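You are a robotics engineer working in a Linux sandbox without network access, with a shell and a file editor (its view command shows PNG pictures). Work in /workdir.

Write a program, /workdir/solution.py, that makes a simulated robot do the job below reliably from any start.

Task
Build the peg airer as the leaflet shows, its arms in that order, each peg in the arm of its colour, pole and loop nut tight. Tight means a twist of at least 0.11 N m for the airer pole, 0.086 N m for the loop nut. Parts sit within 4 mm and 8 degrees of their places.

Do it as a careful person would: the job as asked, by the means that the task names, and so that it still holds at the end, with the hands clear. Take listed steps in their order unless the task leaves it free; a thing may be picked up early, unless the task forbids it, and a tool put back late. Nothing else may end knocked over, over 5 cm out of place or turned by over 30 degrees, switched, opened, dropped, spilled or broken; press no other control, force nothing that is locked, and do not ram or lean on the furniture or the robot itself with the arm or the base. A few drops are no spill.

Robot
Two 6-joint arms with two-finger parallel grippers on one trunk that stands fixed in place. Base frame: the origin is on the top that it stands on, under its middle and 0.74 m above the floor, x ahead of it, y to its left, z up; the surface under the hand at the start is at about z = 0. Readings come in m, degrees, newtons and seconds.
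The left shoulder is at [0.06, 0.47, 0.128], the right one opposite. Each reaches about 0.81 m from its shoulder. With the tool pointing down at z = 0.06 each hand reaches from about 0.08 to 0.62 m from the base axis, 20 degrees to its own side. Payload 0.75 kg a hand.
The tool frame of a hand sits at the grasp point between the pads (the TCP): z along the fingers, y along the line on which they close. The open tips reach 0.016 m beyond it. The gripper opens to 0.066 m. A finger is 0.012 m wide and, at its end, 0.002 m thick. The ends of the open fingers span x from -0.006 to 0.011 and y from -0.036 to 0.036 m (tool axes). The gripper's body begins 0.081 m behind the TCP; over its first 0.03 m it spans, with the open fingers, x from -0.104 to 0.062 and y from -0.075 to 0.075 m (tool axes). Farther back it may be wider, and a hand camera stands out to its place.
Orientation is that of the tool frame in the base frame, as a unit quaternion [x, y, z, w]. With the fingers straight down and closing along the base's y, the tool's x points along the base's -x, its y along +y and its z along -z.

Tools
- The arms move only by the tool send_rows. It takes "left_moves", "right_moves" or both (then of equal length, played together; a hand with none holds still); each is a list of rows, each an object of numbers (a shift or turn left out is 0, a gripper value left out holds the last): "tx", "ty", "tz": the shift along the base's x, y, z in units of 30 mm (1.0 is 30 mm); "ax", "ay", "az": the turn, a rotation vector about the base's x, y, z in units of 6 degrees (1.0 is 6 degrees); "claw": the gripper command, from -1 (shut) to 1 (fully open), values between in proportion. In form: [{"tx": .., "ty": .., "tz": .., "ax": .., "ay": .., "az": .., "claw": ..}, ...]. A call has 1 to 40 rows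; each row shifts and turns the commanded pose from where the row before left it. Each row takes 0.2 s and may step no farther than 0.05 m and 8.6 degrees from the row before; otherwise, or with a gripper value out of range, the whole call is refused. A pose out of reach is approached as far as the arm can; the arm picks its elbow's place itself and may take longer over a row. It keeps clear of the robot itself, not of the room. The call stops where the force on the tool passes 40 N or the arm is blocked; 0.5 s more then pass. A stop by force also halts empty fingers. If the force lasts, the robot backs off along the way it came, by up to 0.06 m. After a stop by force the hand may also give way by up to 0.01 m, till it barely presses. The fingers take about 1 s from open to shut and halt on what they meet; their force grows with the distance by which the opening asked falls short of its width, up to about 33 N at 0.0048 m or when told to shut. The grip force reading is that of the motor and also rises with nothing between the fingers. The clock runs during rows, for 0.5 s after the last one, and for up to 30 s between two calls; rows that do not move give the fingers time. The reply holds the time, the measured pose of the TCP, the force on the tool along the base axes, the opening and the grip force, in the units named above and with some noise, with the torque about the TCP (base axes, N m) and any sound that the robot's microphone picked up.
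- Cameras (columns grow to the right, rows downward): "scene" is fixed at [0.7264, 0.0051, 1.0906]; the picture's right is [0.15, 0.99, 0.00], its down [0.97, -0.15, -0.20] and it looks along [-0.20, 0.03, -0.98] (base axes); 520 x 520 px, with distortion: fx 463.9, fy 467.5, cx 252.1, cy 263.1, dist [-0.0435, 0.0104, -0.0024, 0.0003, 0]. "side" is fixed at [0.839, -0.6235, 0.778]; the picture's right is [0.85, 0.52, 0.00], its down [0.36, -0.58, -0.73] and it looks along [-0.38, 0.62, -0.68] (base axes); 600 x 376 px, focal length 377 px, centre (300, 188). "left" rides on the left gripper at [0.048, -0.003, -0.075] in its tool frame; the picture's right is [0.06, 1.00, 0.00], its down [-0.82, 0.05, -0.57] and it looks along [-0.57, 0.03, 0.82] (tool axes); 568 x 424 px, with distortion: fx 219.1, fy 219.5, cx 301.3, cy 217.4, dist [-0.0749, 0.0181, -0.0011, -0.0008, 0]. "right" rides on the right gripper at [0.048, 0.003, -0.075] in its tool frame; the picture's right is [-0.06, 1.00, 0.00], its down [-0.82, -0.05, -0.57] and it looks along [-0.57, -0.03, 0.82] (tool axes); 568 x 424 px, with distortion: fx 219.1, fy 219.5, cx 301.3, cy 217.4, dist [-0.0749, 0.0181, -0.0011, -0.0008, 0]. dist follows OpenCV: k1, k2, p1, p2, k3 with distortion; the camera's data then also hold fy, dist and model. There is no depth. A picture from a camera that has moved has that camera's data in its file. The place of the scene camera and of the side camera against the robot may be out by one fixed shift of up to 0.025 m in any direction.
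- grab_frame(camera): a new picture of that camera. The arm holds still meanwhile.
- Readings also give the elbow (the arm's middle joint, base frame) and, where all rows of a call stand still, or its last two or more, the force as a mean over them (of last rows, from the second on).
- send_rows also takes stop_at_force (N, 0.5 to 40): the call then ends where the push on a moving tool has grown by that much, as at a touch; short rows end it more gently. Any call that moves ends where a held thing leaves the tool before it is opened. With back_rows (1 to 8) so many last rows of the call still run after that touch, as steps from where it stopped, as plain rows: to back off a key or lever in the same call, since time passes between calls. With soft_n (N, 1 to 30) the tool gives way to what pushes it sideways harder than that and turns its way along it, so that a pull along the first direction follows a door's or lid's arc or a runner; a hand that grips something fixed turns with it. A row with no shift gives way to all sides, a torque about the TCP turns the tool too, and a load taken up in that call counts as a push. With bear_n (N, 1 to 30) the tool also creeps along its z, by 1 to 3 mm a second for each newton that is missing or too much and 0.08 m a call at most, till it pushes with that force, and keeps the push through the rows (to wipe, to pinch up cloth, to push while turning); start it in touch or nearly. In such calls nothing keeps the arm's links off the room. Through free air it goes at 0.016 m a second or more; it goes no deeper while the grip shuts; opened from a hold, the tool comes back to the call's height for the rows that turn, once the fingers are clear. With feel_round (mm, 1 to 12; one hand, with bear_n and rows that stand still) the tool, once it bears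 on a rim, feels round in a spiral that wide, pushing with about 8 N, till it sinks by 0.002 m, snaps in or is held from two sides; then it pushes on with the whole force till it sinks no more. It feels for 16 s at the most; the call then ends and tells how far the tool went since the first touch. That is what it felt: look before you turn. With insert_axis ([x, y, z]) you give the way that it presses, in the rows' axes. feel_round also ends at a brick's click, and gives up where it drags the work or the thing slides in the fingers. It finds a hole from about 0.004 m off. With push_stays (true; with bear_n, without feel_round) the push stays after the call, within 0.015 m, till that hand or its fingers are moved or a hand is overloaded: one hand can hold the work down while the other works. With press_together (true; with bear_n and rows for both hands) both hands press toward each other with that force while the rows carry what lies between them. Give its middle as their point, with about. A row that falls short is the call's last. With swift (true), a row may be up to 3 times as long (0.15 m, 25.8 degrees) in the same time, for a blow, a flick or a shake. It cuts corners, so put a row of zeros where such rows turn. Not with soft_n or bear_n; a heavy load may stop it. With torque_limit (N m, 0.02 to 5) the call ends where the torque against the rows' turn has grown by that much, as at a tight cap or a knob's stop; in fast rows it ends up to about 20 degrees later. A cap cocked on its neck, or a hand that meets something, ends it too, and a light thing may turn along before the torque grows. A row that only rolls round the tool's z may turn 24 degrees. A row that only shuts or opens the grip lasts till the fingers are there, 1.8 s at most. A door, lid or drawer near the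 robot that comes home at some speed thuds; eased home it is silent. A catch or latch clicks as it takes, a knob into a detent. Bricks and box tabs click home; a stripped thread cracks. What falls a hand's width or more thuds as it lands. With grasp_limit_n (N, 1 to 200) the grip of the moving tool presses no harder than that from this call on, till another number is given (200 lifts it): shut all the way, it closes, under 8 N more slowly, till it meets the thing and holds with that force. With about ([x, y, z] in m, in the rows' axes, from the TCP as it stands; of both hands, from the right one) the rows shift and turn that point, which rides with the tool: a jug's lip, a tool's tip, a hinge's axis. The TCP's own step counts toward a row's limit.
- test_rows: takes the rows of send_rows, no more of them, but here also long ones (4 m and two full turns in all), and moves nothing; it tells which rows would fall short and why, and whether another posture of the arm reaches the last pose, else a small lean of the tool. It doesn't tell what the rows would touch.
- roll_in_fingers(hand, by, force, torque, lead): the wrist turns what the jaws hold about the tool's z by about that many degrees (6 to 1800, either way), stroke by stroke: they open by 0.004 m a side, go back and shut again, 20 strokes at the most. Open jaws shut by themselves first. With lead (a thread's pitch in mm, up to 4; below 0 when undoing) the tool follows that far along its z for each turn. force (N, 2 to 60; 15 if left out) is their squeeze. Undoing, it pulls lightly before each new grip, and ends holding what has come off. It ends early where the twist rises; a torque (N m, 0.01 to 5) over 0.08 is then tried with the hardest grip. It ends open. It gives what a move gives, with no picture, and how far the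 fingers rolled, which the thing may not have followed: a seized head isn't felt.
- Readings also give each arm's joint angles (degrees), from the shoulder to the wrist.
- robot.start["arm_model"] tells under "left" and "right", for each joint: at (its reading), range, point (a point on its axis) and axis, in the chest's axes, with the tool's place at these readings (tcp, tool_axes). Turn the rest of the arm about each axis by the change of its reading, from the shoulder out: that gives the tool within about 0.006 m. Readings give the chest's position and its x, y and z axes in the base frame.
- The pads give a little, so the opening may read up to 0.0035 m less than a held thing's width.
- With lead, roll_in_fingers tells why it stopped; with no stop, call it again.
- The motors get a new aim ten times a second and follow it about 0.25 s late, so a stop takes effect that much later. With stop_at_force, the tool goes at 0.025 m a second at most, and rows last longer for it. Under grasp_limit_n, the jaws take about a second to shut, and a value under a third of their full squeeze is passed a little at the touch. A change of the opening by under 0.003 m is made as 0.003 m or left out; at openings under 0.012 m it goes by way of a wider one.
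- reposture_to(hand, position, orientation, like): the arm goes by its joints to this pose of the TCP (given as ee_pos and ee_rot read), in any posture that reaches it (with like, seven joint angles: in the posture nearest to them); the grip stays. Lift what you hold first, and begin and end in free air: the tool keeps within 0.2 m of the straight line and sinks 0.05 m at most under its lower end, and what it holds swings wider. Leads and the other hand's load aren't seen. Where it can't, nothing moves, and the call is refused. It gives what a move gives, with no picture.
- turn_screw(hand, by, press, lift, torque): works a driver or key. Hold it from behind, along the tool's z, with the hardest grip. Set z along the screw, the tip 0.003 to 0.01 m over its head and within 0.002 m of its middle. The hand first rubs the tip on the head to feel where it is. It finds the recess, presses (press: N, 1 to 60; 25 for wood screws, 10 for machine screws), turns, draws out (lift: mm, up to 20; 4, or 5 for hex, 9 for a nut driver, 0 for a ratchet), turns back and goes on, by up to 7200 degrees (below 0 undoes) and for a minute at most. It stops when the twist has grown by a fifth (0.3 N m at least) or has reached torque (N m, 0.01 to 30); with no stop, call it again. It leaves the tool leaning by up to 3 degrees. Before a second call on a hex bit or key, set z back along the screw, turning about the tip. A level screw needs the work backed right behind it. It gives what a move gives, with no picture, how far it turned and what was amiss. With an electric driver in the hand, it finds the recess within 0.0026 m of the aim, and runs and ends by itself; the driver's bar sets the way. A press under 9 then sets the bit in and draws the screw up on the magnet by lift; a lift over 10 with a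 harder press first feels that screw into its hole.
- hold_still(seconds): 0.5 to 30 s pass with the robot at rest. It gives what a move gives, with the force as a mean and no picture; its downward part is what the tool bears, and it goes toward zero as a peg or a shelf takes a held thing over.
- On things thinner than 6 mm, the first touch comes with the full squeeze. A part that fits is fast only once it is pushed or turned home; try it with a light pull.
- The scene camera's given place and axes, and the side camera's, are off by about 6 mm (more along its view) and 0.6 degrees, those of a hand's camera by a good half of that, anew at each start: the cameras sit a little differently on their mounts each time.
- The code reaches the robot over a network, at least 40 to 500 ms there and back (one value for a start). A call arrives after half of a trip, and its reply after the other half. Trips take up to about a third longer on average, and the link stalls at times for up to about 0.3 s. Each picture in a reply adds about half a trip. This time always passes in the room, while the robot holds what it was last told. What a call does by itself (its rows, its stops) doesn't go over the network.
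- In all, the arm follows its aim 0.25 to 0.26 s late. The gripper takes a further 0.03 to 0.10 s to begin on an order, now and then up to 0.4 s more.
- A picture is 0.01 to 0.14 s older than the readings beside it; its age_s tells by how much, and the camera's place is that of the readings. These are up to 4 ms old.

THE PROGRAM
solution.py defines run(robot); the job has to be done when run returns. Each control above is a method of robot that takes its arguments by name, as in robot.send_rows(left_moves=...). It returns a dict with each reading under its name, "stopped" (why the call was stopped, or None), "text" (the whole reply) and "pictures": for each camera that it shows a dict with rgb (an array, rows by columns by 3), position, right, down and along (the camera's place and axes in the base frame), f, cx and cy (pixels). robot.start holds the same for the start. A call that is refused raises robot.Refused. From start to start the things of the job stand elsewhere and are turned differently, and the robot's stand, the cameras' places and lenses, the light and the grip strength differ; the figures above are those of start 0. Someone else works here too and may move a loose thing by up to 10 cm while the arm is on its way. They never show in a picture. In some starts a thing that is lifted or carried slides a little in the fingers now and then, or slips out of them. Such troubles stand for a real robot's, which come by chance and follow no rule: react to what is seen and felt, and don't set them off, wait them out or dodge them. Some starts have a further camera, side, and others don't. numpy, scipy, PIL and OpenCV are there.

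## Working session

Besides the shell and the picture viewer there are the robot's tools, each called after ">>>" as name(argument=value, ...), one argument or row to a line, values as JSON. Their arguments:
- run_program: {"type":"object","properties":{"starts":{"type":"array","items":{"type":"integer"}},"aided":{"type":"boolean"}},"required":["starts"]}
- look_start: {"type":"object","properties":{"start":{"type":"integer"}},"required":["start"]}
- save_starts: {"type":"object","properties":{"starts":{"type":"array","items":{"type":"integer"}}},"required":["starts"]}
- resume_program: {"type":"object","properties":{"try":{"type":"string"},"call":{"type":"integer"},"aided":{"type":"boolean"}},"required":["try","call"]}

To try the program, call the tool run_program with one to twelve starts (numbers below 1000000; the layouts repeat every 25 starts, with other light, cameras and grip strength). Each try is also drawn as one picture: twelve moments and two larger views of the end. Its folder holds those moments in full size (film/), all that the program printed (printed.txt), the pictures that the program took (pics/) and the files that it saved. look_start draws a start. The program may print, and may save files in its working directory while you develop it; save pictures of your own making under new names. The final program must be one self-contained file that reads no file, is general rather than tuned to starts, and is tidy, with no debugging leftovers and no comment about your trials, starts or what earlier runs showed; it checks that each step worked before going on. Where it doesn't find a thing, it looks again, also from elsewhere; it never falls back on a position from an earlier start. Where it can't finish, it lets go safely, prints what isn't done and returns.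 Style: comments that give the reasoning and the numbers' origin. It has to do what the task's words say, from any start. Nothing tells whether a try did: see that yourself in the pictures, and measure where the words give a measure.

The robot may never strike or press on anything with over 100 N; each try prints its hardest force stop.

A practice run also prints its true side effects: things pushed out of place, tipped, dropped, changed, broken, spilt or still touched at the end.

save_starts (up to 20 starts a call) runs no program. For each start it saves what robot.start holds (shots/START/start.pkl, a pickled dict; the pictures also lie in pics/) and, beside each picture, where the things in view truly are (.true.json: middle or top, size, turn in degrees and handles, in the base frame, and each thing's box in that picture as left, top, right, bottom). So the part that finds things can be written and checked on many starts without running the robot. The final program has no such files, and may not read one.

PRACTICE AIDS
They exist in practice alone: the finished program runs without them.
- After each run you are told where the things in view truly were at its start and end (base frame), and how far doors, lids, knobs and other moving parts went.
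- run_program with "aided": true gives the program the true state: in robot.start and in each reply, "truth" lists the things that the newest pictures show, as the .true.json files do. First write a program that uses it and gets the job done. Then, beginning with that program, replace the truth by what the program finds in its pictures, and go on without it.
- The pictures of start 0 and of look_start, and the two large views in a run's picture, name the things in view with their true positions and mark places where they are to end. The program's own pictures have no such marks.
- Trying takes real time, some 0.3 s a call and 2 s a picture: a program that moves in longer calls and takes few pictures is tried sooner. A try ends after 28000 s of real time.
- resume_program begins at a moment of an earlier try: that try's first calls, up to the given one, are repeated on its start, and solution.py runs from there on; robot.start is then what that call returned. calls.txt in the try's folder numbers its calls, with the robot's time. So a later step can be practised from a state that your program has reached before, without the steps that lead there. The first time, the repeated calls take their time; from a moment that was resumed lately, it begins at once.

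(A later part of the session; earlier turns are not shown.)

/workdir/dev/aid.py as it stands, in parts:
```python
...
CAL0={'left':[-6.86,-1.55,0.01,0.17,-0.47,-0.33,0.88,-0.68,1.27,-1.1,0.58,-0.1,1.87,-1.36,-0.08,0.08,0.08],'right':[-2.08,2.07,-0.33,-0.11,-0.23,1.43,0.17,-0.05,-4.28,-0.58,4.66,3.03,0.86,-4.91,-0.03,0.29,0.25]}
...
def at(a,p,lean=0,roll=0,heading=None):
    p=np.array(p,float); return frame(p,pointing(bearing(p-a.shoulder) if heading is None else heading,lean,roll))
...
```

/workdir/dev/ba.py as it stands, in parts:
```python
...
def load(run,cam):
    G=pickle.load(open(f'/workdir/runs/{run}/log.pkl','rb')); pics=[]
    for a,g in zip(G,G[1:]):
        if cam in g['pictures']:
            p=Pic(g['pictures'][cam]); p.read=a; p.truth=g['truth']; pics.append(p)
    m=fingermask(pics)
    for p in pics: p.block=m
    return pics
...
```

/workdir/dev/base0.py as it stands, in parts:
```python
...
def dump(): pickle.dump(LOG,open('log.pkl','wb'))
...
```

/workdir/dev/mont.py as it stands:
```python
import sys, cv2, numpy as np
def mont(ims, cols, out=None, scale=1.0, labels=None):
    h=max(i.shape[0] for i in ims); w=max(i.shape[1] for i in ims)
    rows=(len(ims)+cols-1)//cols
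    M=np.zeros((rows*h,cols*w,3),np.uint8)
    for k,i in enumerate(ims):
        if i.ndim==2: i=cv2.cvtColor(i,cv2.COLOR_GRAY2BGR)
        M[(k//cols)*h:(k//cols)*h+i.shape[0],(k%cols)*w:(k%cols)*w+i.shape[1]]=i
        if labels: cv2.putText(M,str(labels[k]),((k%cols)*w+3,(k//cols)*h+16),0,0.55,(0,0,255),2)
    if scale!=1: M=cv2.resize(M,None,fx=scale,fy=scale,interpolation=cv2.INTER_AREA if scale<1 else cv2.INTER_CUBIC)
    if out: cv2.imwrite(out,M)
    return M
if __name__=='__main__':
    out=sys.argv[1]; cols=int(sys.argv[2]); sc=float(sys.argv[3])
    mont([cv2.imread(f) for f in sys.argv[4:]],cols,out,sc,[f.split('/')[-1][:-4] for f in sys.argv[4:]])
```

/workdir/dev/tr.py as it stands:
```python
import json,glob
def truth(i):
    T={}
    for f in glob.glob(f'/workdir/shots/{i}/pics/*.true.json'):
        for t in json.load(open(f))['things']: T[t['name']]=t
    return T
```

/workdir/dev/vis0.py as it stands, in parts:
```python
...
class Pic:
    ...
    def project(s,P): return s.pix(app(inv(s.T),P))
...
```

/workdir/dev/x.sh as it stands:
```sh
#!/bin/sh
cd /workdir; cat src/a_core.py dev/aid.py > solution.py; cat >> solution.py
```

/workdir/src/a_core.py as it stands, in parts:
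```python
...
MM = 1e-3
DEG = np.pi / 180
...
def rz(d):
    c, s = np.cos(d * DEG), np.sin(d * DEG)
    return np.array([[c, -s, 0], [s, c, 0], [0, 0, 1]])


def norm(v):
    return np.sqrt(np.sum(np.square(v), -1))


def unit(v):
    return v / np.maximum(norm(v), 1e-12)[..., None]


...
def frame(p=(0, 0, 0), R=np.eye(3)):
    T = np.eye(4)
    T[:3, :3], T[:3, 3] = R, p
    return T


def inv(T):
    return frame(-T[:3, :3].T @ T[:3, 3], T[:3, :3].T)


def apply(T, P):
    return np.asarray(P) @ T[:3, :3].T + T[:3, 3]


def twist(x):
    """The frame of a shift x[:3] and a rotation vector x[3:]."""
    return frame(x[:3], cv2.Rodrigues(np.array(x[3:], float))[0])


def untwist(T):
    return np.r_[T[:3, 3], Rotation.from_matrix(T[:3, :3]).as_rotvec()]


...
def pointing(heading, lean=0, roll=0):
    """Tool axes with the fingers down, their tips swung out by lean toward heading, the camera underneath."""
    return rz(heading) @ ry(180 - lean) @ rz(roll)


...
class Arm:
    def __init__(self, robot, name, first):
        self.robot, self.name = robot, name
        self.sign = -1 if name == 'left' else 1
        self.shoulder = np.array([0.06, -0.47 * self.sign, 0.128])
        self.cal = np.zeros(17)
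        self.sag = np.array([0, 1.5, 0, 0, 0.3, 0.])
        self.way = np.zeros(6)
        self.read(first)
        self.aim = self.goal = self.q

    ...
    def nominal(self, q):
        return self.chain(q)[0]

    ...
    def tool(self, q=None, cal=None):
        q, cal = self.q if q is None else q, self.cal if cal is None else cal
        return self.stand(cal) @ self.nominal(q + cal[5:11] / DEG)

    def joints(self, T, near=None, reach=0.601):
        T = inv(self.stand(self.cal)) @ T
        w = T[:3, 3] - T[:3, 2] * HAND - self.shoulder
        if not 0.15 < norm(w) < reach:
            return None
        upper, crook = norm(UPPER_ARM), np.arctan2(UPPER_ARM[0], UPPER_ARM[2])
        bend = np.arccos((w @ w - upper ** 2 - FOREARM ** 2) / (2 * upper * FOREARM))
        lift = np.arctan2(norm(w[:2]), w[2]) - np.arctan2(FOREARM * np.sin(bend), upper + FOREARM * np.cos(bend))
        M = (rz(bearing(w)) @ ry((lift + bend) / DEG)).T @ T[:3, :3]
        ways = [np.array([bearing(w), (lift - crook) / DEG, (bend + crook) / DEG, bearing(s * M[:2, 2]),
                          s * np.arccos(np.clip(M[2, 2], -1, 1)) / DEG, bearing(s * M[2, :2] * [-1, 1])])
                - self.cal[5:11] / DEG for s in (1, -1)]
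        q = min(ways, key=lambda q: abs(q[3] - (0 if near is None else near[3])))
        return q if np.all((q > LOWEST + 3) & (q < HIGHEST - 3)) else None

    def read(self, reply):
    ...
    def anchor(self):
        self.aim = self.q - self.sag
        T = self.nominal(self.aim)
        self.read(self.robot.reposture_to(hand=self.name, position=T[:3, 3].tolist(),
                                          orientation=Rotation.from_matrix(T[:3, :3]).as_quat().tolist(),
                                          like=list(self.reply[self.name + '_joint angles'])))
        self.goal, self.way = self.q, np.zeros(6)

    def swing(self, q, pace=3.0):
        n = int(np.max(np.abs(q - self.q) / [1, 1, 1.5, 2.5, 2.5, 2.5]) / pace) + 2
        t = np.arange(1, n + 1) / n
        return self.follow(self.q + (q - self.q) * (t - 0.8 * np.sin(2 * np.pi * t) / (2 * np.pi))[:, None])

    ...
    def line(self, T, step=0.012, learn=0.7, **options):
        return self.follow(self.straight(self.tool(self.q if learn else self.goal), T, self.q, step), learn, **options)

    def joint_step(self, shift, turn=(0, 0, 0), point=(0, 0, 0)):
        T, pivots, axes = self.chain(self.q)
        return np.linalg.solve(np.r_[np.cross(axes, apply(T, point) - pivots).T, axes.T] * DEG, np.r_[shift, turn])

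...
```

View /workdir/v/a.png

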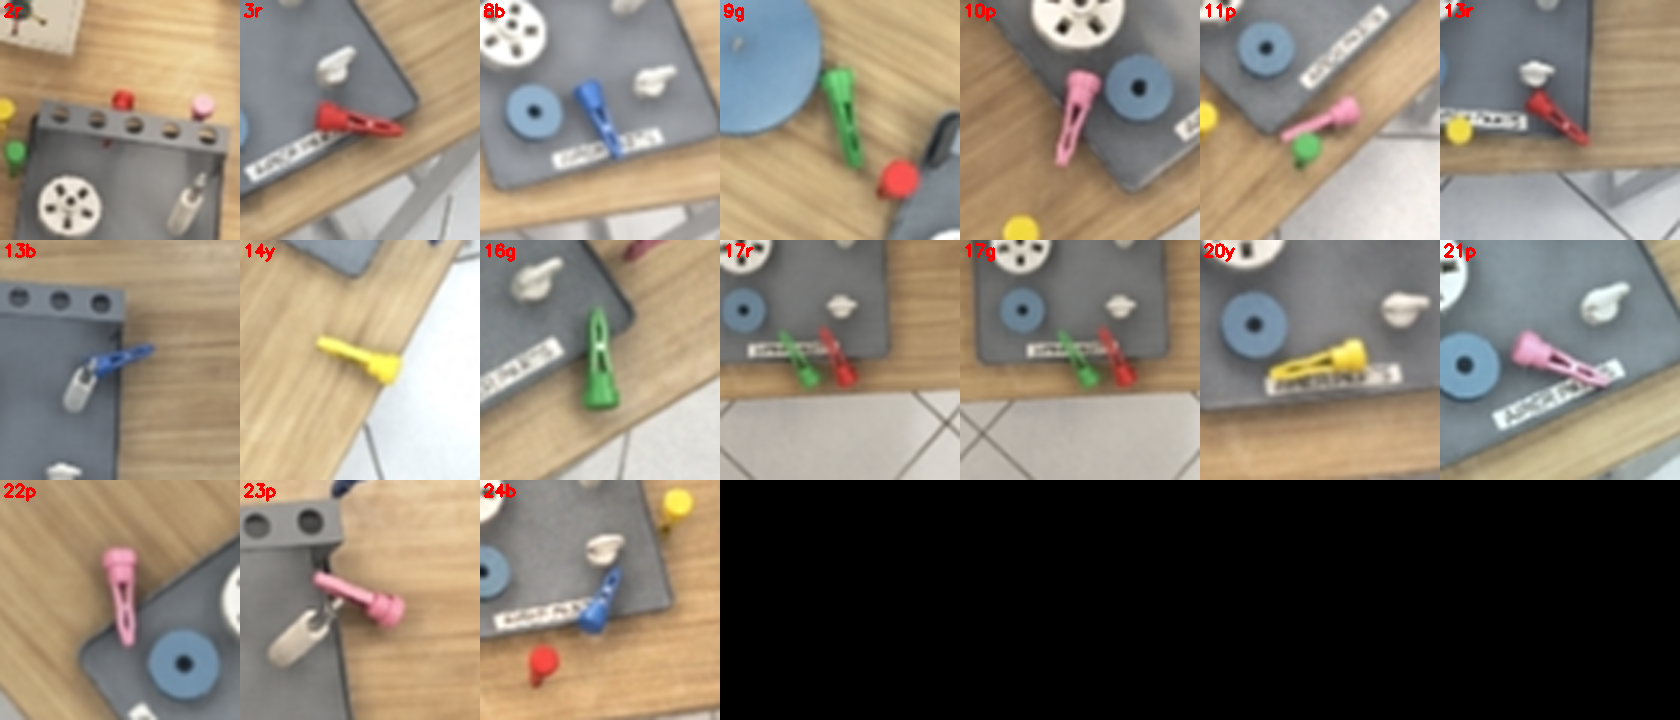

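```bash
cd /workdir && cat > /tmp/f.py <<'E'
exec(open('src/a_core.py').read()); exec(open('dev/aid.py').read())
import sys,itertools; sys.path.insert(0,'dev')
from vis0 import Pic; from mont import mont
BOX=[((-35,-75,-110),(30,75,-62)),((30,-25,-112),(62,25,-72)),((-112,-28,-140),(-35,28,-81)),((-35,-35,-230),(35,35,-110))]
ims=[]
for s,cam,h in ((0,'scene','left'),(0,'side','right'),(4,'scene','left'),(6,'scene','right'),(1,'side','right'),(3,'side','left'),(5,'side','right'),(8,'side','left'),(9,'side','left'),(10,'side','right'),(11,'side','right'),(12,'side','right'),(13,'side','left'),(14,'side','right')):
    S=pickle.load(open(f'shots/{s}/start.pkl','rb'))
    if cam not in S['pictures']: continue
    p=Pic(S['pictures'][cam]); a=Arm(None,h,S); T=a.tool(); c=p.project(apply(T,[0,0,-.09])); k=3
    im=cv2.resize(cv2.getRectSubPix(p.rgb[:,:,::-1].copy(),(150,150),tuple(c)),None,fx=k,fy=k,interpolation=cv2.INTER_CUBIC); im=(255*(im/255.)**.6).astype(np.uint8)
    f=lambda P:tuple(((p.project(apply(T,np.array(P)*MM))-c+75)*k).astype(int).tolist())
    for lo,hi in BOX:
        C=list(itertools.product(*zip(lo,hi)))
        for A,B in itertools.combinations(C,2):
            if sum(x!=y for x,y in zip(A,B))==1: cv2.line(im,f(A),f(B),(0,255,0),1)
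    for y in (-33,33): cv2.circle(im,f((3,y,16)),3,(0,0,255),-1)
    ims.append(im)
mont(ims[:8],4,'v/a.png')
E
python3 /tmp/f.py
```

```text
(no output)
```

View /workdir/v/a.png

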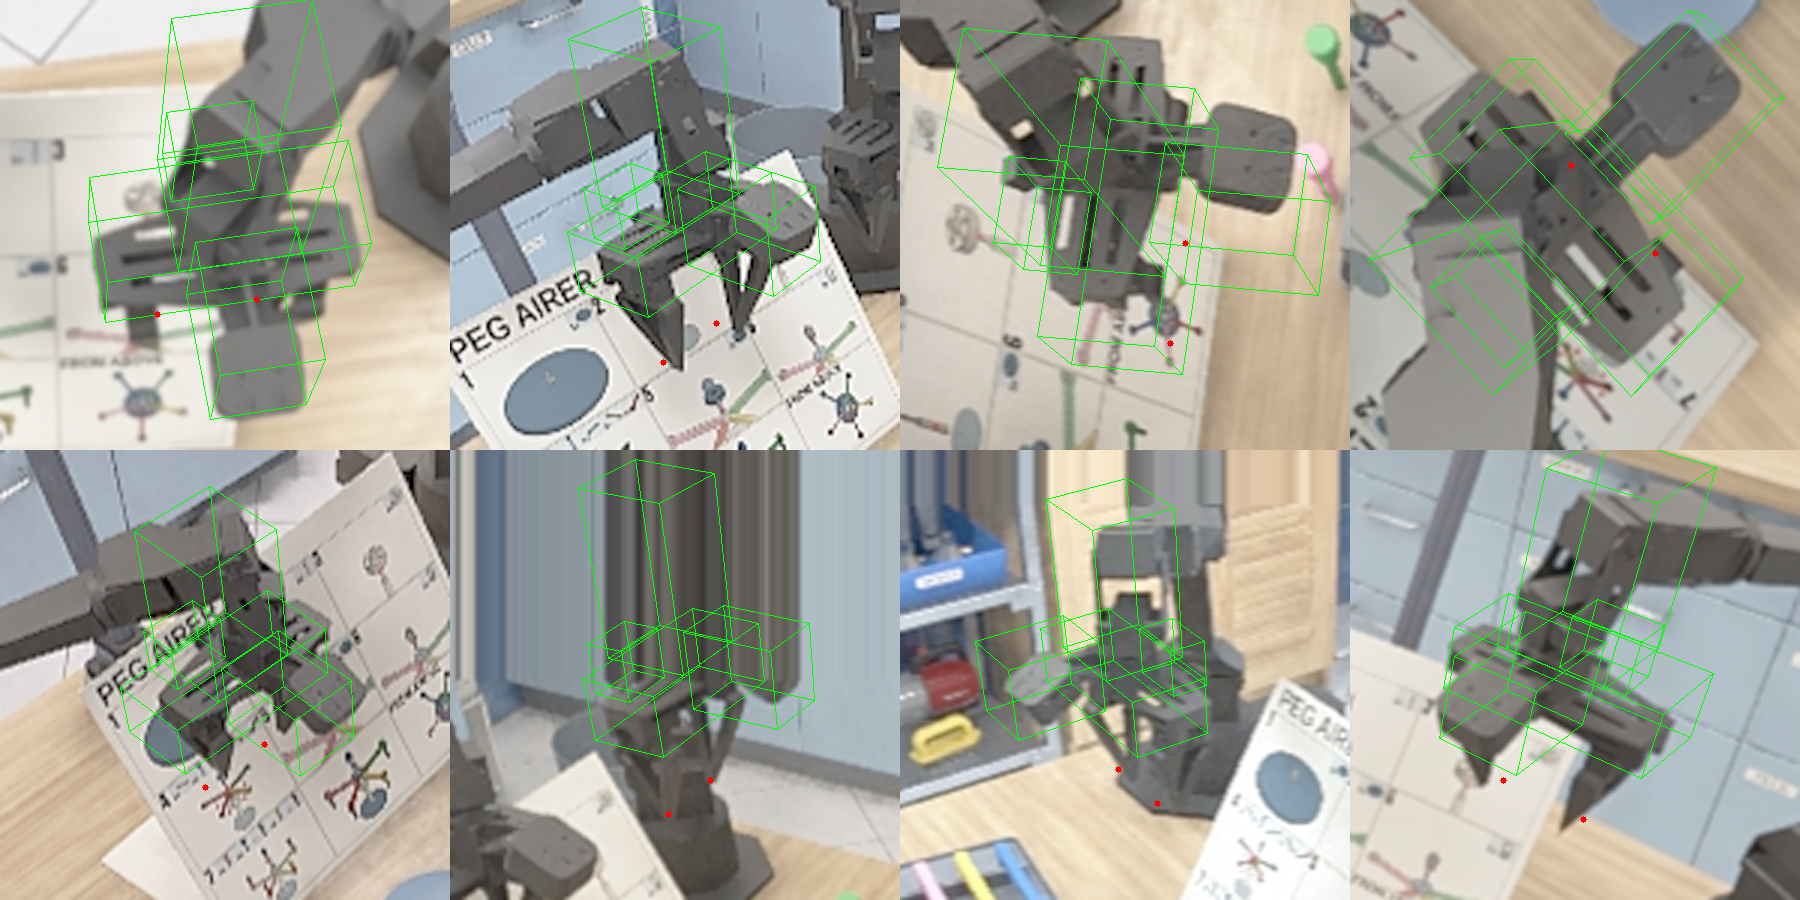

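```bash
cd /workdir && cat > dev/survey_opt.py <<'E'
exec(open('src/a_core.py').read()); exec(open('dev/aid.py').read())
import sys,itertools,time; sys.path.insert(0,'dev')
from vis0 import Pic
S=pickle.load(open('shots/0/start.pkl','rb')); p=Pic(S['pictures']['left']); a=Arm(None,'left',S); M=inv(a.nominal(a.q))@p.T0
mask=np.zeros((424,568),np.uint8); cv2.fillPoly(mask,[np.array([(0,195),(238,158),(240,190),(170,385),(130,424),(0,424)]),np.array([(568,220),(372,166),(368,195),(430,385),(470,424),(568,424)])],1)
rng=np.random.default_rng(int(sys.argv[1]))
P=np.c_[rng.uniform(.2,.72,260),rng.uniform(-.2,.65,260),np.zeros(260)]
C=np.array([(x,y,.04) for x in np.arange(.28,.73,.04) for y in np.arange(-.04,.56,.04) if y>.07 or .36<x<.55])
LF=np.array([(x,y,z) for x,z in ((.27,.03),(.2,.11),(.12,.23)) for y in (0,.1,.2,.28)])
sc=np.r_[[MM]*3,[DEG]*8,[MM]*3,[DEG]*3]; prior=np.r_[.01,.01,4,.5,.5,.01,1,1,3,2,3,3,3,3,.35,.35,.35]
HANDP=np.array([(0,.036,.016),(0,-.036,.016),(-.115,.03,-.08),(-.115,-.03,-.08),(0,.075,-.06),(0,-.075,-.06),(.062,0,-.07),(0,0,-.2)])
def see(T,P,far):
    p.T=T; uv=p.project(P); ok=(uv>5).all(1)&(uv<[562,418]).all(1)&(apply(inv(T),P)[:,2]>.05)&(norm(P-T[:3,3])<far)
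    ok[ok]=mask[uv[ok,1].astype(int),uv[ok,0].astype(int)]==0; return ok
def safe(q):
    H=apply(a.nominal(q),HANDP); return H[:,2].min()>.205 and ((H[:,0]>.24)|(H[:,2]>.33)|(H[:,1]>.36)).all() and H[:,1].min()>.02
def cand():
    while 1:
        b=rng.uniform(-50,12); T=frame(a.shoulder*[1,1,0]+rz(b)@[rng.uniform(.22,.6),0,rng.uniform(.22,.35)],pointing(rng.uniform(-180,180),rng.uniform(0,35),rng.uniform(-180,180)))
        q=a.joints(T,reach=.57)
        if q is None: continue
        q=np.round(q/5)*5
        if abs(q[5])>160 or abs(q[3])>50 or not 30<q[4]<118 or not safe(q): continue
        cam=lambda c:a.tool(q,c)@M@twist(c[11:]); T=cam(np.zeros(17)); ok=see(T,P,.6)
        if ok.sum()<40: continue
        f=lambda T,P:(lambda C:C[:,:2]/C[:,2:]*220)(apply(inv(T),P))
        u=f(T,P); Jc=np.stack([(f(cam(e*sc*.01),P)-u)/.01 for e in np.eye(17)],-1)*ok[:,None,None]; Jp=np.stack([(f(T,P+e*1e-5)-u)/.01 for e in np.eye(3)[:2]],-1)*ok[:,None,None]
        return dict(q=q,A=np.einsum('nki,nkj->ij',Jc,Jc),B=np.einsum('nki,nkj->nij',Jc,Jp),D=np.einsum('nki,nkj->nij',Jp,Jp),c=see(T,C,.46),l=see(T,LF,.5)&(T[0,3]>.33))
W=[a.joints(at(a,x,l,r)) for x,l,r in (((.38,.08,.12),0,0),((.38,.08,.12),0,160),((.38,.08,.2),0,-90),((.5,.39,.09),0,0),((.65,.2,.03),25,0),((.33,.4,.07),0,90),((.5,0,.18),40,170))]
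JW=np.concatenate([np.stack([untwist(inv(a.tool(q))@a.tool(q,e*sc*.01))/.01/np.r_[[MM]*3,[DEG/2]*3] for e in np.eye(17)],-1) for q in W])
def tour(Q):
    Q=[np.array([0,-20,100,0,95,0.])]+Q; D=np.array([[np.max(abs(x-y)/[1,1,1.5,2.5,2.5,2.5]) for x in Q] for y in Q]); o=[0]
    for i in range(1,len(Q)):
        k=min(range(len(o)),key=lambda k:D[o[k],i]+D[i,o[(k+1)%len(o)]]-D[o[k],o[(k+1)%len(o)]]); o.insert(k+1,i)
    return sum(D[o[k-1],o[k]] for k in range(len(o))),[Q[i] for i in o[1:]]
def cost(V,v=0):
    B=sum(x['B'] for x in V); H=sum(x['A'] for x in V)-np.einsum('nij,nkj->ik',B@np.linalg.inv(sum(x['D'] for x in V)+1e-6*np.eye(2)),B)
    cov=np.linalg.inv(H/.7**2+np.diag(prior**-2)); e=np.sqrt(np.trace(JW@cov@JW.T)/len(W)); n=sum(x['c']*1 for x in V); l=sum(x['l']*1 for x in V); t,o=tour([x['q'] for x in V])
    if v: print(e,np.bincount(n),l,t,np.sqrt(np.diag(cov)).round(2)); [print(q.astype(int).tolist(),a.nominal(q)[:3,3].round(2),a.nominal(q)[:3,2].round(2)) for q in o]
    return e+.5*np.mean(np.maximum(4-n,0)**2)+.15*np.mean(np.maximum(3-l,0)**2)+t/900
Cs=[cand() for _ in range(1500)]; V=Cs[:10]; c=cost(V); t0=time.time()
while time.time()-t0<80:
    U=list(V); U[rng.integers(10)]=Cs[rng.integers(len(Cs))]; d=cost(U)
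    if d<c+.01*(1-(time.time()-t0)/70): V,c=U,d
print(c); cost(V,1)
E
export OMP_NUM_THREADS=1 OPENBLAS_NUM_THREADS=1; python3 dev/survey_opt.py 1 > /tmp/o1 & python3 dev/survey_opt.py 2 > /tmp/o2; wait; cat /tmp/o1 /tmp/o2; python3 - <<'E'
import pickle,numpy as np
for h in ('left','right'):
    A=np.array([(lambda S:S[h+'_ee_pos']+S[h+'_joint angles'])({k:list(v) if isinstance(v,(list,np.ndarray)) else v for k,v in pickle.load(open(f'/workdir/shots/{i}/start.pkl','rb')).items()}) for i in range(40)]); print(A.min(0),A.max(0))
E
```

```text
1.0987978149278492
0.7810200371500714 [ 0  0  1 10 57 46 29 22  3] [3 6 5 4 4 4 4 2 2 3 3 3] 226.0 [0.01 0.01 0.33 0.04 0.08 0.01 0.09 0.04 0.02 0.03 0.35 0.32 0.14 0.11 0.02 0.2  0.28]
[-5, 15, 75, -25, 100, -60] [0.45 0.35 0.22] [-0.21 -0.4  -0.89]
[-10, 15, 65, 0, 95, -45] [0.5  0.39 0.26] [ 0.09 -0.02 -1.  ]
[-10, 25, 55, 35, 110, 35] [0.51 0.5  0.26] [-0.11  0.57 -0.82]
[-30, 25, 55, 15, 110, 85] [0.47 0.29 0.24] [-0.03  0.3  -0.95]
[-45, 15, 65, 15, 70, 130] [0.47 0.13 0.29] [ 0.52 -0.18 -0.83]
[-45, 10, 55, -5, 90, 140] [0.38 0.13 0.36] [ 0.24 -0.36 -0.9 ]
[-30, 10, 75, 15, 70, 145] [0.51 0.27 0.26] [ 0.49  0.   -0.87]
[-25, 10, 75, 0, 95, 130] [0.43 0.3  0.24] [-0.  0. -1.]
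[-30, 10, 75, 0, 100, 130] [0.4  0.27 0.24] [-0.08  0.04 -1.  ]
[-20, -35, 125, 25, 75, 70] [0.3  0.47 0.23] [ 0.38  0.3  -0.88]
1.1249779005276297
0.8360493290990584 [ 0  0  3 19 41 31 26 31 10  6  1] [4 7 6 7 3 5 4 6 3 3 3 3] 177.0 [0.01 0.01 0.52 0.08 0.09 0.01 0.11 0.04 0.03 0.03 0.35 0.34 0.16 0.13 0.02 0.2  0.28]
[-30, -20, 115, 25, 60, 105] [0.39 0.36 0.24] [ 0.56  0.1  -0.83]
[-20, -10, 100, -25, 75, 155] [0.37 0.27 0.26] [ 0.1  -0.47 -0.88]
[-25, 10, 70, -5, 100, 140] [0.42 0.28 0.27] [-0.04 -0.08 -1.  ]
[-25, 10, 70, -5, 100, 140] [0.42 0.28 0.27] [-0.04 -0.08 -1.  ]
[-25, 15, 60, 10, 80, 145] [0.54 0.29 0.3 ] [ 0.45 -0.02 -0.89]
[-40, 25, 55, 15, 105, 90] [0.44 0.21 0.23] [ 0.09  0.25 -0.96]
[-35, 20, 60, 5, 100, 80] [0.44 0.22 0.24] [ 0.05  0.07 -1.  ]
[-25, 25, 55, 30, 110, 55] [0.5  0.37 0.25] [ 0.02  0.51 -0.86]
[-15, 20, 60, 5, 105, 50] [0.49 0.37 0.24] [-0.06  0.1  -0.99]
[-10, 15, 60, 15, 100, 50] [0.5  0.44 0.29] [ 0.12  0.24 -0.96]
[  0.2111   0.1149   0.2565 -59.8    -15.3      0.      53.5     -0.2
  97.7    -59.8   ] [3.458e-01 7.817e-01 3.437e-01 5.220e+01 2.100e+01 0.000e+00 9.550e+01
 1.000e-01 1.125e+02 5.210e+01]
[  0.272   -0.6742   0.2545 -33.9    -19.3      0.      16.8     -0.2
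  97.9    -33.9   ] [ 3.635e-01 -2.730e-02  3.259e-01  6.260e+01  4.210e+01  0.000e+00
  9.100e+01  2.000e-01  1.221e+02  6.250e+01]
```

```bash
cd /workdir && df -h . | tail -1; du -sh runs; cat runs/010_start0/pics/092_left.json; sh dev/x.sh <<'E'
SURVEY=[[0,-25,110,0,85,0],[-5,15,72,-25,100,-60],[-12,18,58,0,100,-130],[-10,25,55,35,110,35],[-30,25,55,15,110,85],[-45,15,68,-15,75,40],[-45,15,65,15,70,130],[-45,10,55,-5,95,140],[-28,12,70,10,70,150],[-8,10,75,0,85,160],[-30,5,78,-10,102,110],[-20,-35,125,25,72,70]]
def run(robot):
    A=[Arm(robot,n,robot.start) for n in ('right','left')]; LOG=[]
    strip=lambda r:{**r,'pictures':{c:{k:v for k,v in p.items() if k!='rgb'} for c,p in r['pictures'].items()}}
    for a in A:
        a.anchor(); a.swing(np.array([0,-25,110,0,85,0.]))
    for a in A:
        m=np.array([-a.sign,1,1,-a.sign,1,-a.sign])
        for k,q in enumerate(SURVEY):
            if k: a.swing(q*m,5)
            g=robot.grab_frame(camera=a.name); LOG.append((a.name,a.reply,strip(g)))
    pickle.dump((strip(robot.start),LOG),open('log.pkl','wb')); print(a.reply['clock'])
E
```

```text
/dev/vda        252G  2.1G   80G   3% /
463M	runs
{"position": [0.3392, 0.0975, 0.2031], "right": [0.7499, 0.661, -0.0268], "down": [0.5627, -0.6159, 0.5514], "along": [0.348, -0.4286, -0.8338], "f": 219.1, "cx": 301.3, "cy": 217.4, "fy": 219.5, "dist": [-0.0749, 0.0181, -0.0011, -0.0008, 0], "model": "radial", "age_s": 0.033}
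```

>>> run_program(
  starts=[0,25,102,103],
  aided=true,
)

```text
start 0: the program ran to its end; ended at 94 s after 50 calls; force stops 0; side effects: none; picture: runs/027_start0/film.png
truly, at the start (base frame, m): airer foot middle [0.453, -0.029, 0.016], turned 98.0 degrees; airer hub middle [0.498, 0.26, 0.023], turned 90.0 degrees; red airer arm middle [0.566, -0.303, 0.022], turned 106.0 degrees; red swivel peg middle [0.361, 0.416, 0.038], turned 125.0 degrees; yellow airer arm middle [0.436, -0.341, 0.022], turned 106.0 degrees; yellow swivel peg middle [0.47, 0.176, 0.038], turned -161.0 degrees; green airer arm middle [0.522, -0.316, 0.022], turned 106.0 degrees; green swivel peg middle [0.352, 0.276, 0.038], turned -100.0 degrees; blue airer arm middle [0.393, -0.353, 0.022], turned 106.0 degrees; blue swivel peg middle [0.374, 0.186, 0.038], turned 95.0 degrees; pink airer arm middle [0.479, -0.328, 0.022], turned 106.0 degrees; pink swivel peg middle [0.651, 0.227, 0.038], turned 109.0 degrees; clamp disc middle [0.58, 0.26, 0.01], turned 90.0 degrees; airer pole middle [0.495, 0.39, 0.08], turned 90.0 degrees; loop nut middle [0.58, 0.38, 0.029], turned 90.0 degrees; airer leaflet middle [0.175, 0.01, 0.133], turned 84.0 degrees
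truly, at the end (base frame, m): airer foot middle [0.453, -0.029, 0.016], turned 98.0 degrees; airer hub middle [0.498, 0.26, 0.023], turned 90.0 degrees; red airer arm middle [0.566, -0.303, 0.022], turned 106.0 degrees; red swivel peg middle [0.361, 0.416, 0.038], turned 125.0 degrees; yellow airer arm middle [0.436, -0.341, 0.022], turned 106.0 degrees; yellow swivel peg middle [0.47, 0.176, 0.038], turned -161.0 degrees; green airer arm middle [0.522, -0.316, 0.022], turned 106.0 degrees; green swivel peg middle [0.352, 0.276, 0.038], turned -100.0 degrees; blue airer arm middle [0.393, -0.353, 0.022], turned 106.0 degrees; blue swivel peg middle [0.374, 0.186, 0.038], turned 95.0 degrees; pink airer arm middle [0.479, -0.328, 0.022], turned 106.0 degrees; pink swivel peg middle [0.651, 0.227, 0.038], turned 109.0 degrees; clamp disc middle [0.58, 0.26, 0.01], turned 90.0 degrees; airer pole middle [0.495, 0.39, 0.08], turned 90.0 degrees; loop nut middle [0.58, 0.38, 0.029], turned 90.0 degrees; airer parts tray middle [0.51, 0.32, 0.037], turned 90.0 degrees
93.3

start 25: the program ran to its end; ended at 93 s after 50 calls; force stops 0; side effects: none; picture: runs/027_start25/film.png
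truly, at the start (base frame, m): airer foot middle [0.453, -0.029, 0.016], turned 98.0 degrees; airer hub middle [0.498, 0.26, 0.023], turned 90.0 degrees; red airer arm middle [0.566, -0.303, 0.022], turned 106.0 degrees; red swivel peg middle [0.361, 0.416, 0.038], turned 125.0 degrees; yellow airer arm middle [0.436, -0.341, 0.022], turned 106.0 degrees; yellow swivel peg middle [0.47, 0.176, 0.038], turned -161.0 degrees; green airer arm middle [0.522, -0.316, 0.022], turned 106.0 degrees; green swivel peg middle [0.352, 0.276, 0.038], turned -100.0 degrees; blue airer arm middle [0.393, -0.353, 0.022], turned 106.0 degrees; blue swivel peg middle [0.374, 0.186, 0.038], turned 95.0 degrees; pink airer arm middle [0.479, -0.328, 0.022], turned 106.0 degrees; pink swivel peg middle [0.651, 0.227, 0.038], turned 109.0 degrees; clamp disc middle [0.58, 0.26, 0.01], turned 90.0 degrees; airer pole middle [0.495, 0.39, 0.08], turned 90.0 degrees; loop nut middle [0.58, 0.38, 0.029], turned 90.0 degrees; airer leaflet middle [0.175, 0.01, 0.133], turned 84.0 degrees
truly, at the end (base frame, m): airer foot middle [0.453, -0.029, 0.016], turned 98.0 degrees; airer hub middle [0.498, 0.26, 0.023], turned 90.0 degrees; red airer arm middle [0.566, -0.303, 0.022], turned 106.0 degrees; red swivel peg middle [0.361, 0.416, 0.038], turned 125.0 degrees; yellow airer arm middle [0.436, -0.341, 0.022], turned 106.0 degrees; yellow swivel peg middle [0.47, 0.176, 0.038], turned -161.0 degrees; green airer arm middle [0.522, -0.316, 0.022], turned 106.0 degrees; green swivel peg middle [0.352, 0.276, 0.038], turned -100.0 degrees; blue airer arm middle [0.393, -0.353, 0.022], turned 106.0 degrees; blue swivel peg middle [0.374, 0.186, 0.038], turned 95.0 degrees; pink airer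 arm middle [0.479, -0.328, 0.022], turned 106.0 degrees; pink swivel peg middle [0.651, 0.227, 0.038], turned 109.0 degrees; clamp disc middle [0.58, 0.26, 0.01], turned 90.0 degrees; airer pole middle [0.495, 0.39, 0.08], turned 90.0 degrees; loop nut middle [0.58, 0.38, 0.029], turned 90.0 degrees; airer arm tray middle [0.492, -0.328, 0.012], turned 106.0 degrees
93.2

start 102: the program ran to its end; ended at 92 s after 50 calls; force stops 0; side effects: none; picture: runs/027_start102/film.png
truly, at the start (base frame, m): airer foot middle [0.467, 0.001, 0.016], turned 108.0 degrees; airer hub middle [0.498, 0.26, 0.023], turned 90.0 degrees; red airer arm middle [0.577, -0.371, 0.022], turned 77.0 degrees; red swivel peg middle [0.374, 0.303, 0.016], turned -103.0 degrees; yellow airer arm middle [0.445, -0.34, 0.022], turned 77.0 degrees; yellow swivel peg middle [0.41, 0.166, 0.038], turned 164.0 degrees; green airer arm middle [0.533, -0.361, 0.022], turned 77.0 degrees; green swivel peg middle [0.46, 0.188, 0.038], turned 4.0 degrees; blue airer arm middle [0.402, -0.33, 0.022], turned 77.0 degrees; blue swivel peg middle [0.614, 0.152, 0.038], turned -71.0 degrees; pink airer arm middle [0.489, -0.35, 0.022], turned 77.0 degrees; pink swivel peg middle [0.367, 0.398, 0.038], turned -115.0 degrees; clamp disc middle [0.58, 0.26, 0.01], turned 90.0 degrees; airer pole middle [0.495, 0.39, 0.08], turned 90.0 degrees; loop nut middle [0.58, 0.38, 0.029], turned 90.0 degrees; airer leaflet middle [0.175, 0.037, 0.133], turned 86.0 degrees
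truly, at the end (base frame, m): airer foot middle [0.467, 0.001, 0.016], turned 108.0 degrees; airer hub middle [0.498, 0.26, 0.023], turned 90.0 degrees; red airer arm middle [0.577, -0.371, 0.022], turned 77.0 degrees; red swivel peg middle [0.374, 0.303, 0.016], turned -103.0 degrees; yellow airer arm middle [0.445, -0.34, 0.022], turned 77.0 degrees; yellow swivel peg middle [0.41, 0.166, 0.038], turned 164.0 degrees; green airer arm middle [0.533, -0.361, 0.022], turned 77.0 degrees; green swivel peg middle [0.46, 0.188, 0.038], turned 4.0 degrees; blue airer arm middle [0.402, -0.33, 0.022], turned 77.0 degrees; blue swivel peg middle [0.614, 0.152, 0.038], turned -71.0 degrees; pink airer arm middle [0.489, -0.35, 0.022], turned 77.0 degrees; pink swivel peg middle [0.367, 0.398, 0.038], turned -115.0 degrees; clamp disc middle [0.58, 0.26, 0.01], turned 90.0 degrees; airer pole middle [0.495, 0.39, 0.08], turned 90.0 degrees; loop nut middle [0.58, 0.38, 0.029], turned 90.0 degrees; airer arm tray middle [0.5, -0.357, 0.012], turned 77.0 degrees
91.9

start 103: the program ran to its end; ended at 103 s after 50 calls; force stops 0; side effects: none; picture: runs/027_start103/film.png
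truly, at the start (base frame, m): airer foot middle [0.455, -0.002, 0.016], turned 80.0 degrees; airer hub middle [0.519, 0.255, 0.023], turned 89.0 degrees; red airer arm middle [0.585, -0.368, 0.022], turned 76.0 degrees; red swivel peg middle [0.659, 0.366, 0.017], turned -40.0 degrees; yellow airer arm middle [0.454, -0.336, 0.022], turned 76.0 degrees; yellow swivel peg middle [0.485, 0.191, 0.038], turned 2.0 degrees; green airer arm middle [0.541, -0.357, 0.022], turned 76.0 degrees; green swivel peg middle [0.323, 0.408, 0.038], turned 21.0 degrees; blue airer arm middle [0.41, -0.326, 0.022], turned 76.0 degrees; blue swivel peg middle [0.673, 0.201, 0.038], turned -80.0 degrees; pink airer arm middle [0.498, -0.347, 0.022], turned 76.0 degrees; pink swivel peg middle [0.443, 0.146, 0.038], turned -97.0 degrees; clamp disc middle [0.601, 0.254, 0.01], turned 89.0 degrees; airer pole middle [0.519, 0.385, 0.08], turned 89.0 degrees; loop nut middle [0.603, 0.373, 0.029], turned 89.0 degrees; airer leaflet middle [0.19, 0.048, 0.133], turned 89.0 degrees
truly, at the end (base frame, m): airer foot middle [0.455, -0.002, 0.016], turned 80.0 degrees; airer hub middle [0.519, 0.255, 0.023], turned 89.0 degrees; red airer arm middle [0.585, -0.368, 0.022], turned 76.0 degrees; red swivel peg middle [0.659, 0.366, 0.017], turned -40.0 degrees; yellow airer arm middle [0.454, -0.336, 0.022], turned 76.0 degrees; yellow swivel peg middle [0.485, 0.191, 0.038], turned 2.0 degrees; green airer arm middle [0.541, -0.357, 0.022], turned 76.0 degrees; green swivel peg middle [0.323, 0.408, 0.038], turned 21.0 degrees; blue airer arm middle [0.41, -0.326, 0.022], turned 76.0 degrees; blue swivel peg middle [0.673, 0.201, 0.038], turned -80.0 degrees; pink airer arm middle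 [0.498, -0.347, 0.022], turned 76.0 degrees; pink swivel peg middle [0.443, 0.146, 0.038], turned -97.0 degrees; clamp disc middle [0.601, 0.254, 0.01], turned 89.0 degrees; airer pole middle [0.519, 0.385, 0.08], turned 89.0 degrees; loop nut middle [0.603, 0.373, 0.029], turned 89.0 degrees; airer arm tray middle [0.508, -0.353, 0.012], turned 76.0 degrees
102.0
```

```bash
cd /workdir; python3 dev/mont.py v/a.png 6 0.55 $(ls runs/027_start103/pics/*{left,right}.png | grep -v 000_)
```

```text
(no output)
```

View /workdir/v/a.png

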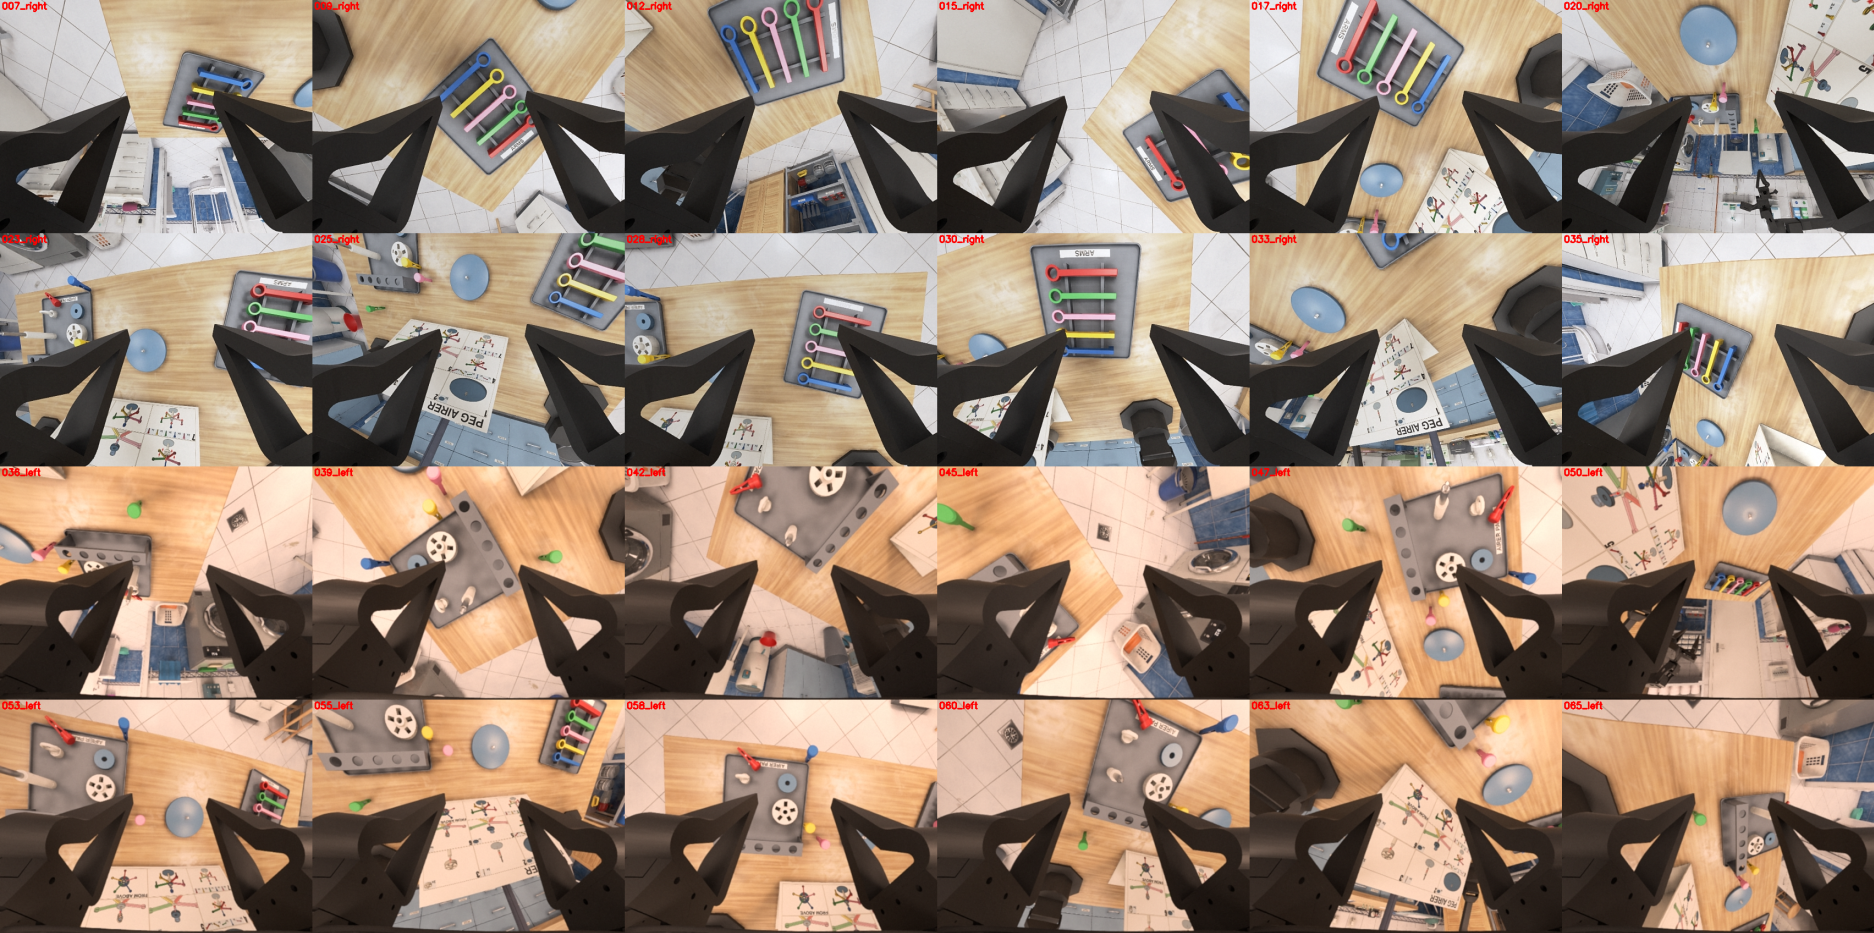

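```bash
cd /workdir && cat > src/b_view.py <<'E'


# ---------------------------------------------------------------- pictures

# Corners of one finger in mm: the tool's x, the distance from the pad's face, the tool's z.
BLADE = np.array([(9, 0, 17), (9, 3, 17), (-4, 0, 16), (-4, 3, 16), (16, 14, -20), (22, 7, -37), (22, 22, -37),
                  (-28, 5, -52), (-28, 22, -55), (-25, 7, -75), (22, 7, -75)]) * MM
KNUCKLE = np.array([(x, y, z) for x, z in ((12, -30), (21, -34), (25, -42), (24, -75), (0, -75)) for y in (7, 33)]) * MM


def fingers(corners, width):
    return [(corners + Y * width / 2) * [1, side, 1] for side in (1, -1)]


class View:
    def __init__(self, arm, picture):
        self.arm, self.rgb, self.width = arm, np.ascontiguousarray(picture['rgb']), arm.width
        self.focal = np.array([picture['f'], picture.get('fy', picture['f'])])
        self.centre = np.array([picture['cx'], picture['cy']])
        self.lens = np.array(picture.get('dist', np.zeros(5)), float)
        u, _, v = np.linalg.svd(np.c_[picture['right'], picture['down'], picture['along']])
        given = frame(picture['position'], u @ v)
        before = arm.nominal(arm.q)
        if arm.mount is None:
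            arm.mount = inv(before) @ given
        crept = untwist(inv(before) @ given @ inv(arm.mount))
        self.q = arm.q + arm.joint_step(before[:3, :3] @ crept[:3], before[:3, :3] @ crept[3:])
        self.place()

    def place(self):
        self.T = self.arm.camera(self.q)
        hidden = np.zeros(self.rgb.shape[:2], np.uint8)
        for corners in fingers(BLADE, self.width) + fingers(KNUCKLE, self.width):
            C = apply(inv(self.T) @ self.arm.tool(self.q), corners)
            C = C[cv2.convexHull(np.float32(C[:, :2] / C[:, 2:]), returnPoints=False).ravel()]
            outline = np.linspace(C, np.roll(C, -1, 0), 8, axis=1).reshape(-1, 3)
            cv2.fillPoly(hidden, [np.int32(self.pixels(outline))], 1)
        hidden[0] = hidden[-8:] = hidden[:, 0] = hidden[:, -1] = 1
        self.clear = 1 - cv2.dilate(hidden, np.ones((7, 7)))

    def pixels(self, C):
        x, y = np.moveaxis(C[..., :2] / np.maximum(C[..., 2:], MM), -1, 0)
        k1, k2, p1, p2, k3 = self.lens
        r = np.minimum(x * x + y * y, 5)
        g = 1 + r * (k1 + r * (k2 + r * k3)) + np.clip(2 * (p1 * y + p2 * x), -0.1, 0.1)
        return np.stack([x * g + p2 * r, y * g + p1 * r], -1) * self.focal + self.centre

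    def project(self, P):
        return self.pixels(apply(inv(self.T), P))

    def rays(self, uv):
        K = np.array([[self.focal[0], 0, self.centre[0]], [0, self.focal[1], self.centre[1]], [0, 0, 1]])
        flat = cv2.undistortPointsIter(np.reshape(uv, (-1, 1, 2)).astype(float), K, self.lens, None, None, (1, 20, 0))
        return unit(np.c_[flat[:, 0], np.ones(len(flat))])


def sample(image, uv):
    flat = np.float32(np.clip(uv, -9, 9999)).reshape(len(uv), -1, 2)
    return cv2.remap(image, flat, None, cv2.INTER_LINEAR).reshape(uv.shape[:-1] + image.shape[2:])
E
python3 - <<'E'
s=open('/workdir/src/a_core.py').read()
s=s.replace("""        self.cal = np.zeros(17)
""","""        self.cal, self.mount = np.zeros(17), None
""")
s=s.replace("""    def joints(self, T, near""","""    def camera(self, q, cal=None):
        cal = self.cal if cal is None else cal
        return self.tool(q, cal) @ self.mount @ twist(cal[11:])

    def joints(self, T, near""")
open('/workdir/src/a_core.py','w').write(s)
E
cat > dev/off.py <<'E'
import os; os.environ['OMP_NUM_THREADS']=os.environ['OPENBLAS_NUM_THREADS']='1'
import sys,glob,time,json,itertools; sys.path.insert(0,'/workdir/dev'); os.chdir('/workdir')
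for _f in sorted(glob.glob('src/*.py'))+['dev/aid.py']: exec(compile(open(_f).read(),_f,'exec'))
from mont import mont
import tr
SC=np.r_[[MM]*3,[DEG]*8,[MM]*3,[DEG]*3]
def survey_runs(): return sorted([d[5:-8] for d in glob.glob('runs/02[7-9]_*/log.pkl')],key=lambda d:int(d.split('start')[1]))
def load(run):
    S,L=pickle.load(open(f'runs/{run}/log.pkl','rb')); A={n:Arm(None,n,S) for n in ('left','right')}; V=[]; T={t['name']:t for t in S['truth']}
    rd=lambda f:cv2.imread(f)[:,:,::-1]
    for n in A: View(A[n],dict(S['pictures'][n],rgb=rd(f'runs/{run}/pics/000_{n}.png')))
    F=[f for f in sorted(glob.glob(f'runs/{run}/pics/*.png')) if '000_' not in f.split('/')[-1]]
    for f,(n,r,g) in zip(F,L):
        A[n].read(r); v=View(A[n],dict(g['pictures'][n],rgb=rd(f))); v.truth={t['name']:t for t in g['truth']}; T.update(v.truth); V.append(v)
    return list(A.values()),V,T
E
cat > /tmp/f.py <<'E'
exec(open('/workdir/dev/off.py').read())
A,V,T=load('027_start0')
for a in A: a.cal=np.array(CAL0[a.name])*SC
ims=[]
def show(v):
    v.place(); im=v.rgb[:,:,::-1].copy(); im[cv2.Canny(v.clear*255,1,1)>0]=(0,255,0); ims.append(im)
show(V[3]); show(V[15])
for f,w in (('010_start0/pics/092_left',.0205),('025_start0/pics/699_left',.0507),('025_start0/pics/728_left',.0243),('019_start0/pics/074_right',.0108)):
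    a=A['right' in f]; a.width=w; show(View(a,dict(json.load(open(f'runs/{f}.json')),rgb=cv2.imread(f'runs/{f}.png')[:,:,::-1])))
mont(ims,3,'v/a.png')
for i in range(0,40,3):
    S=pickle.load(open(f'shots/{i}/start.pkl','rb'))
    print(i,[(S['pictures'][n]['rgb'].shape[:2],S['pictures'][n]['f'],S['pictures'][n]['dist'][:2]) for n in ('left','right')],end=' '); a=Arm(None,'left',S); View(a,S['pictures']['left']); print(a.mount[:3,3],a.mount[:3,2])
E
python3 /tmp/f.py
```

```text
0 [((424, 568), 219.1, array([-0.0749,  0.0181])), ((424, 568), 219.1, array([-0.0749,  0.0181]))] [ 0.0477 -0.0049 -0.0739] [-0.574   0.0336  0.8182]
3 [((424, 568), 219.1, array([-0.0749,  0.0181])), ((424, 568), 219.1, array([-0.0749,  0.0181]))] [ 0.0478 -0.0046 -0.0739] [-0.574   0.0348  0.8181]
6 [((424, 568), 219.1, array([-0.0749,  0.0181])), ((424, 568), 219.1, array([-0.0749,  0.0181]))] [ 0.0478 -0.005  -0.0738] [-0.5746  0.0348  0.8177]
9 [((424, 568), 219.1, array([-0.0749,  0.0181])), ((424, 568), 219.1, array([-0.0749,  0.0181]))] [ 0.0476 -0.0048 -0.0739] [-0.5734  0.0348  0.8185]
12 [((424, 568), 219.1, array([-0.0749,  0.0181])), ((424, 568), 219.1, array([-0.0749,  0.0181]))] [ 0.0477 -0.0048 -0.0737] [-0.5745  0.0355  0.8178]
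15 [((424, 568), 219.1, array([-0.0749,  0.0181])), ((424, 568), 219.1, array([-0.0749,  0.0181]))] [ 0.0478 -0.0048 -0.0738] [-0.5742  0.0357  0.818 ]
18 [((424, 568), 219.1, array([-0.0749,  0.0181])), ((424, 568), 219.1, array([-0.0749,  0.0181]))] [ 0.0479 -0.0049 -0.0739] [-0.5743  0.0345  0.8179]
21 [((424, 568), 219.1, array([-0.0749,  0.0181])), ((424, 568), 219.1, array([-0.0749,  0.0181]))] [ 0.0477 -0.0046 -0.0739] [-0.5747  0.0341  0.8177]
24 [((424, 568), 219.1, array([-0.0749,  0.0181])), ((424, 568), 219.1, array([-0.0749,  0.0181]))] [ 0.0479 -0.0048 -0.0736] [-0.5747  0.037   0.8175]
27 [((424, 568), 219.1, array([-0.0749,  0.0181])), ((424, 568), 219.1, array([-0.0749,  0.0181]))] [ 0.0478 -0.0051 -0.0736] [-0.5752  0.0348  0.8173]
30 [((424, 568), 219.1, array([-0.0749,  0.0181])), ((424, 568), 219.1, array([-0.0749,  0.0181]))] [ 0.0478 -0.0049 -0.074 ] [-0.5758  0.0332  0.8169]
33 [((424, 568), 219.1, array([-0.0749,  0.0181])), ((424, 568), 219.1, array([-0.0749,  0.0181]))] [ 0.0479 -0.0047 -0.0738] [-0.5734  0.0338  0.8186]
36 [((424, 568), 219.1, array([-0.0749,  0.0181])), ((424, 568), 219.1, array([-0.0749,  0.0181]))] [ 0.0477 -0.0049 -0.0741] [-0.573   0.0337  0.8189]
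39 [((424, 568), 219.1, array([-0.0749,  0.0181])), ((424, 568), 219.1, array([-0.0749,  0.0181]))] [ 0.0476 -0.0049 -0.0744] [-0.5757  0.0349  0.8169]
```

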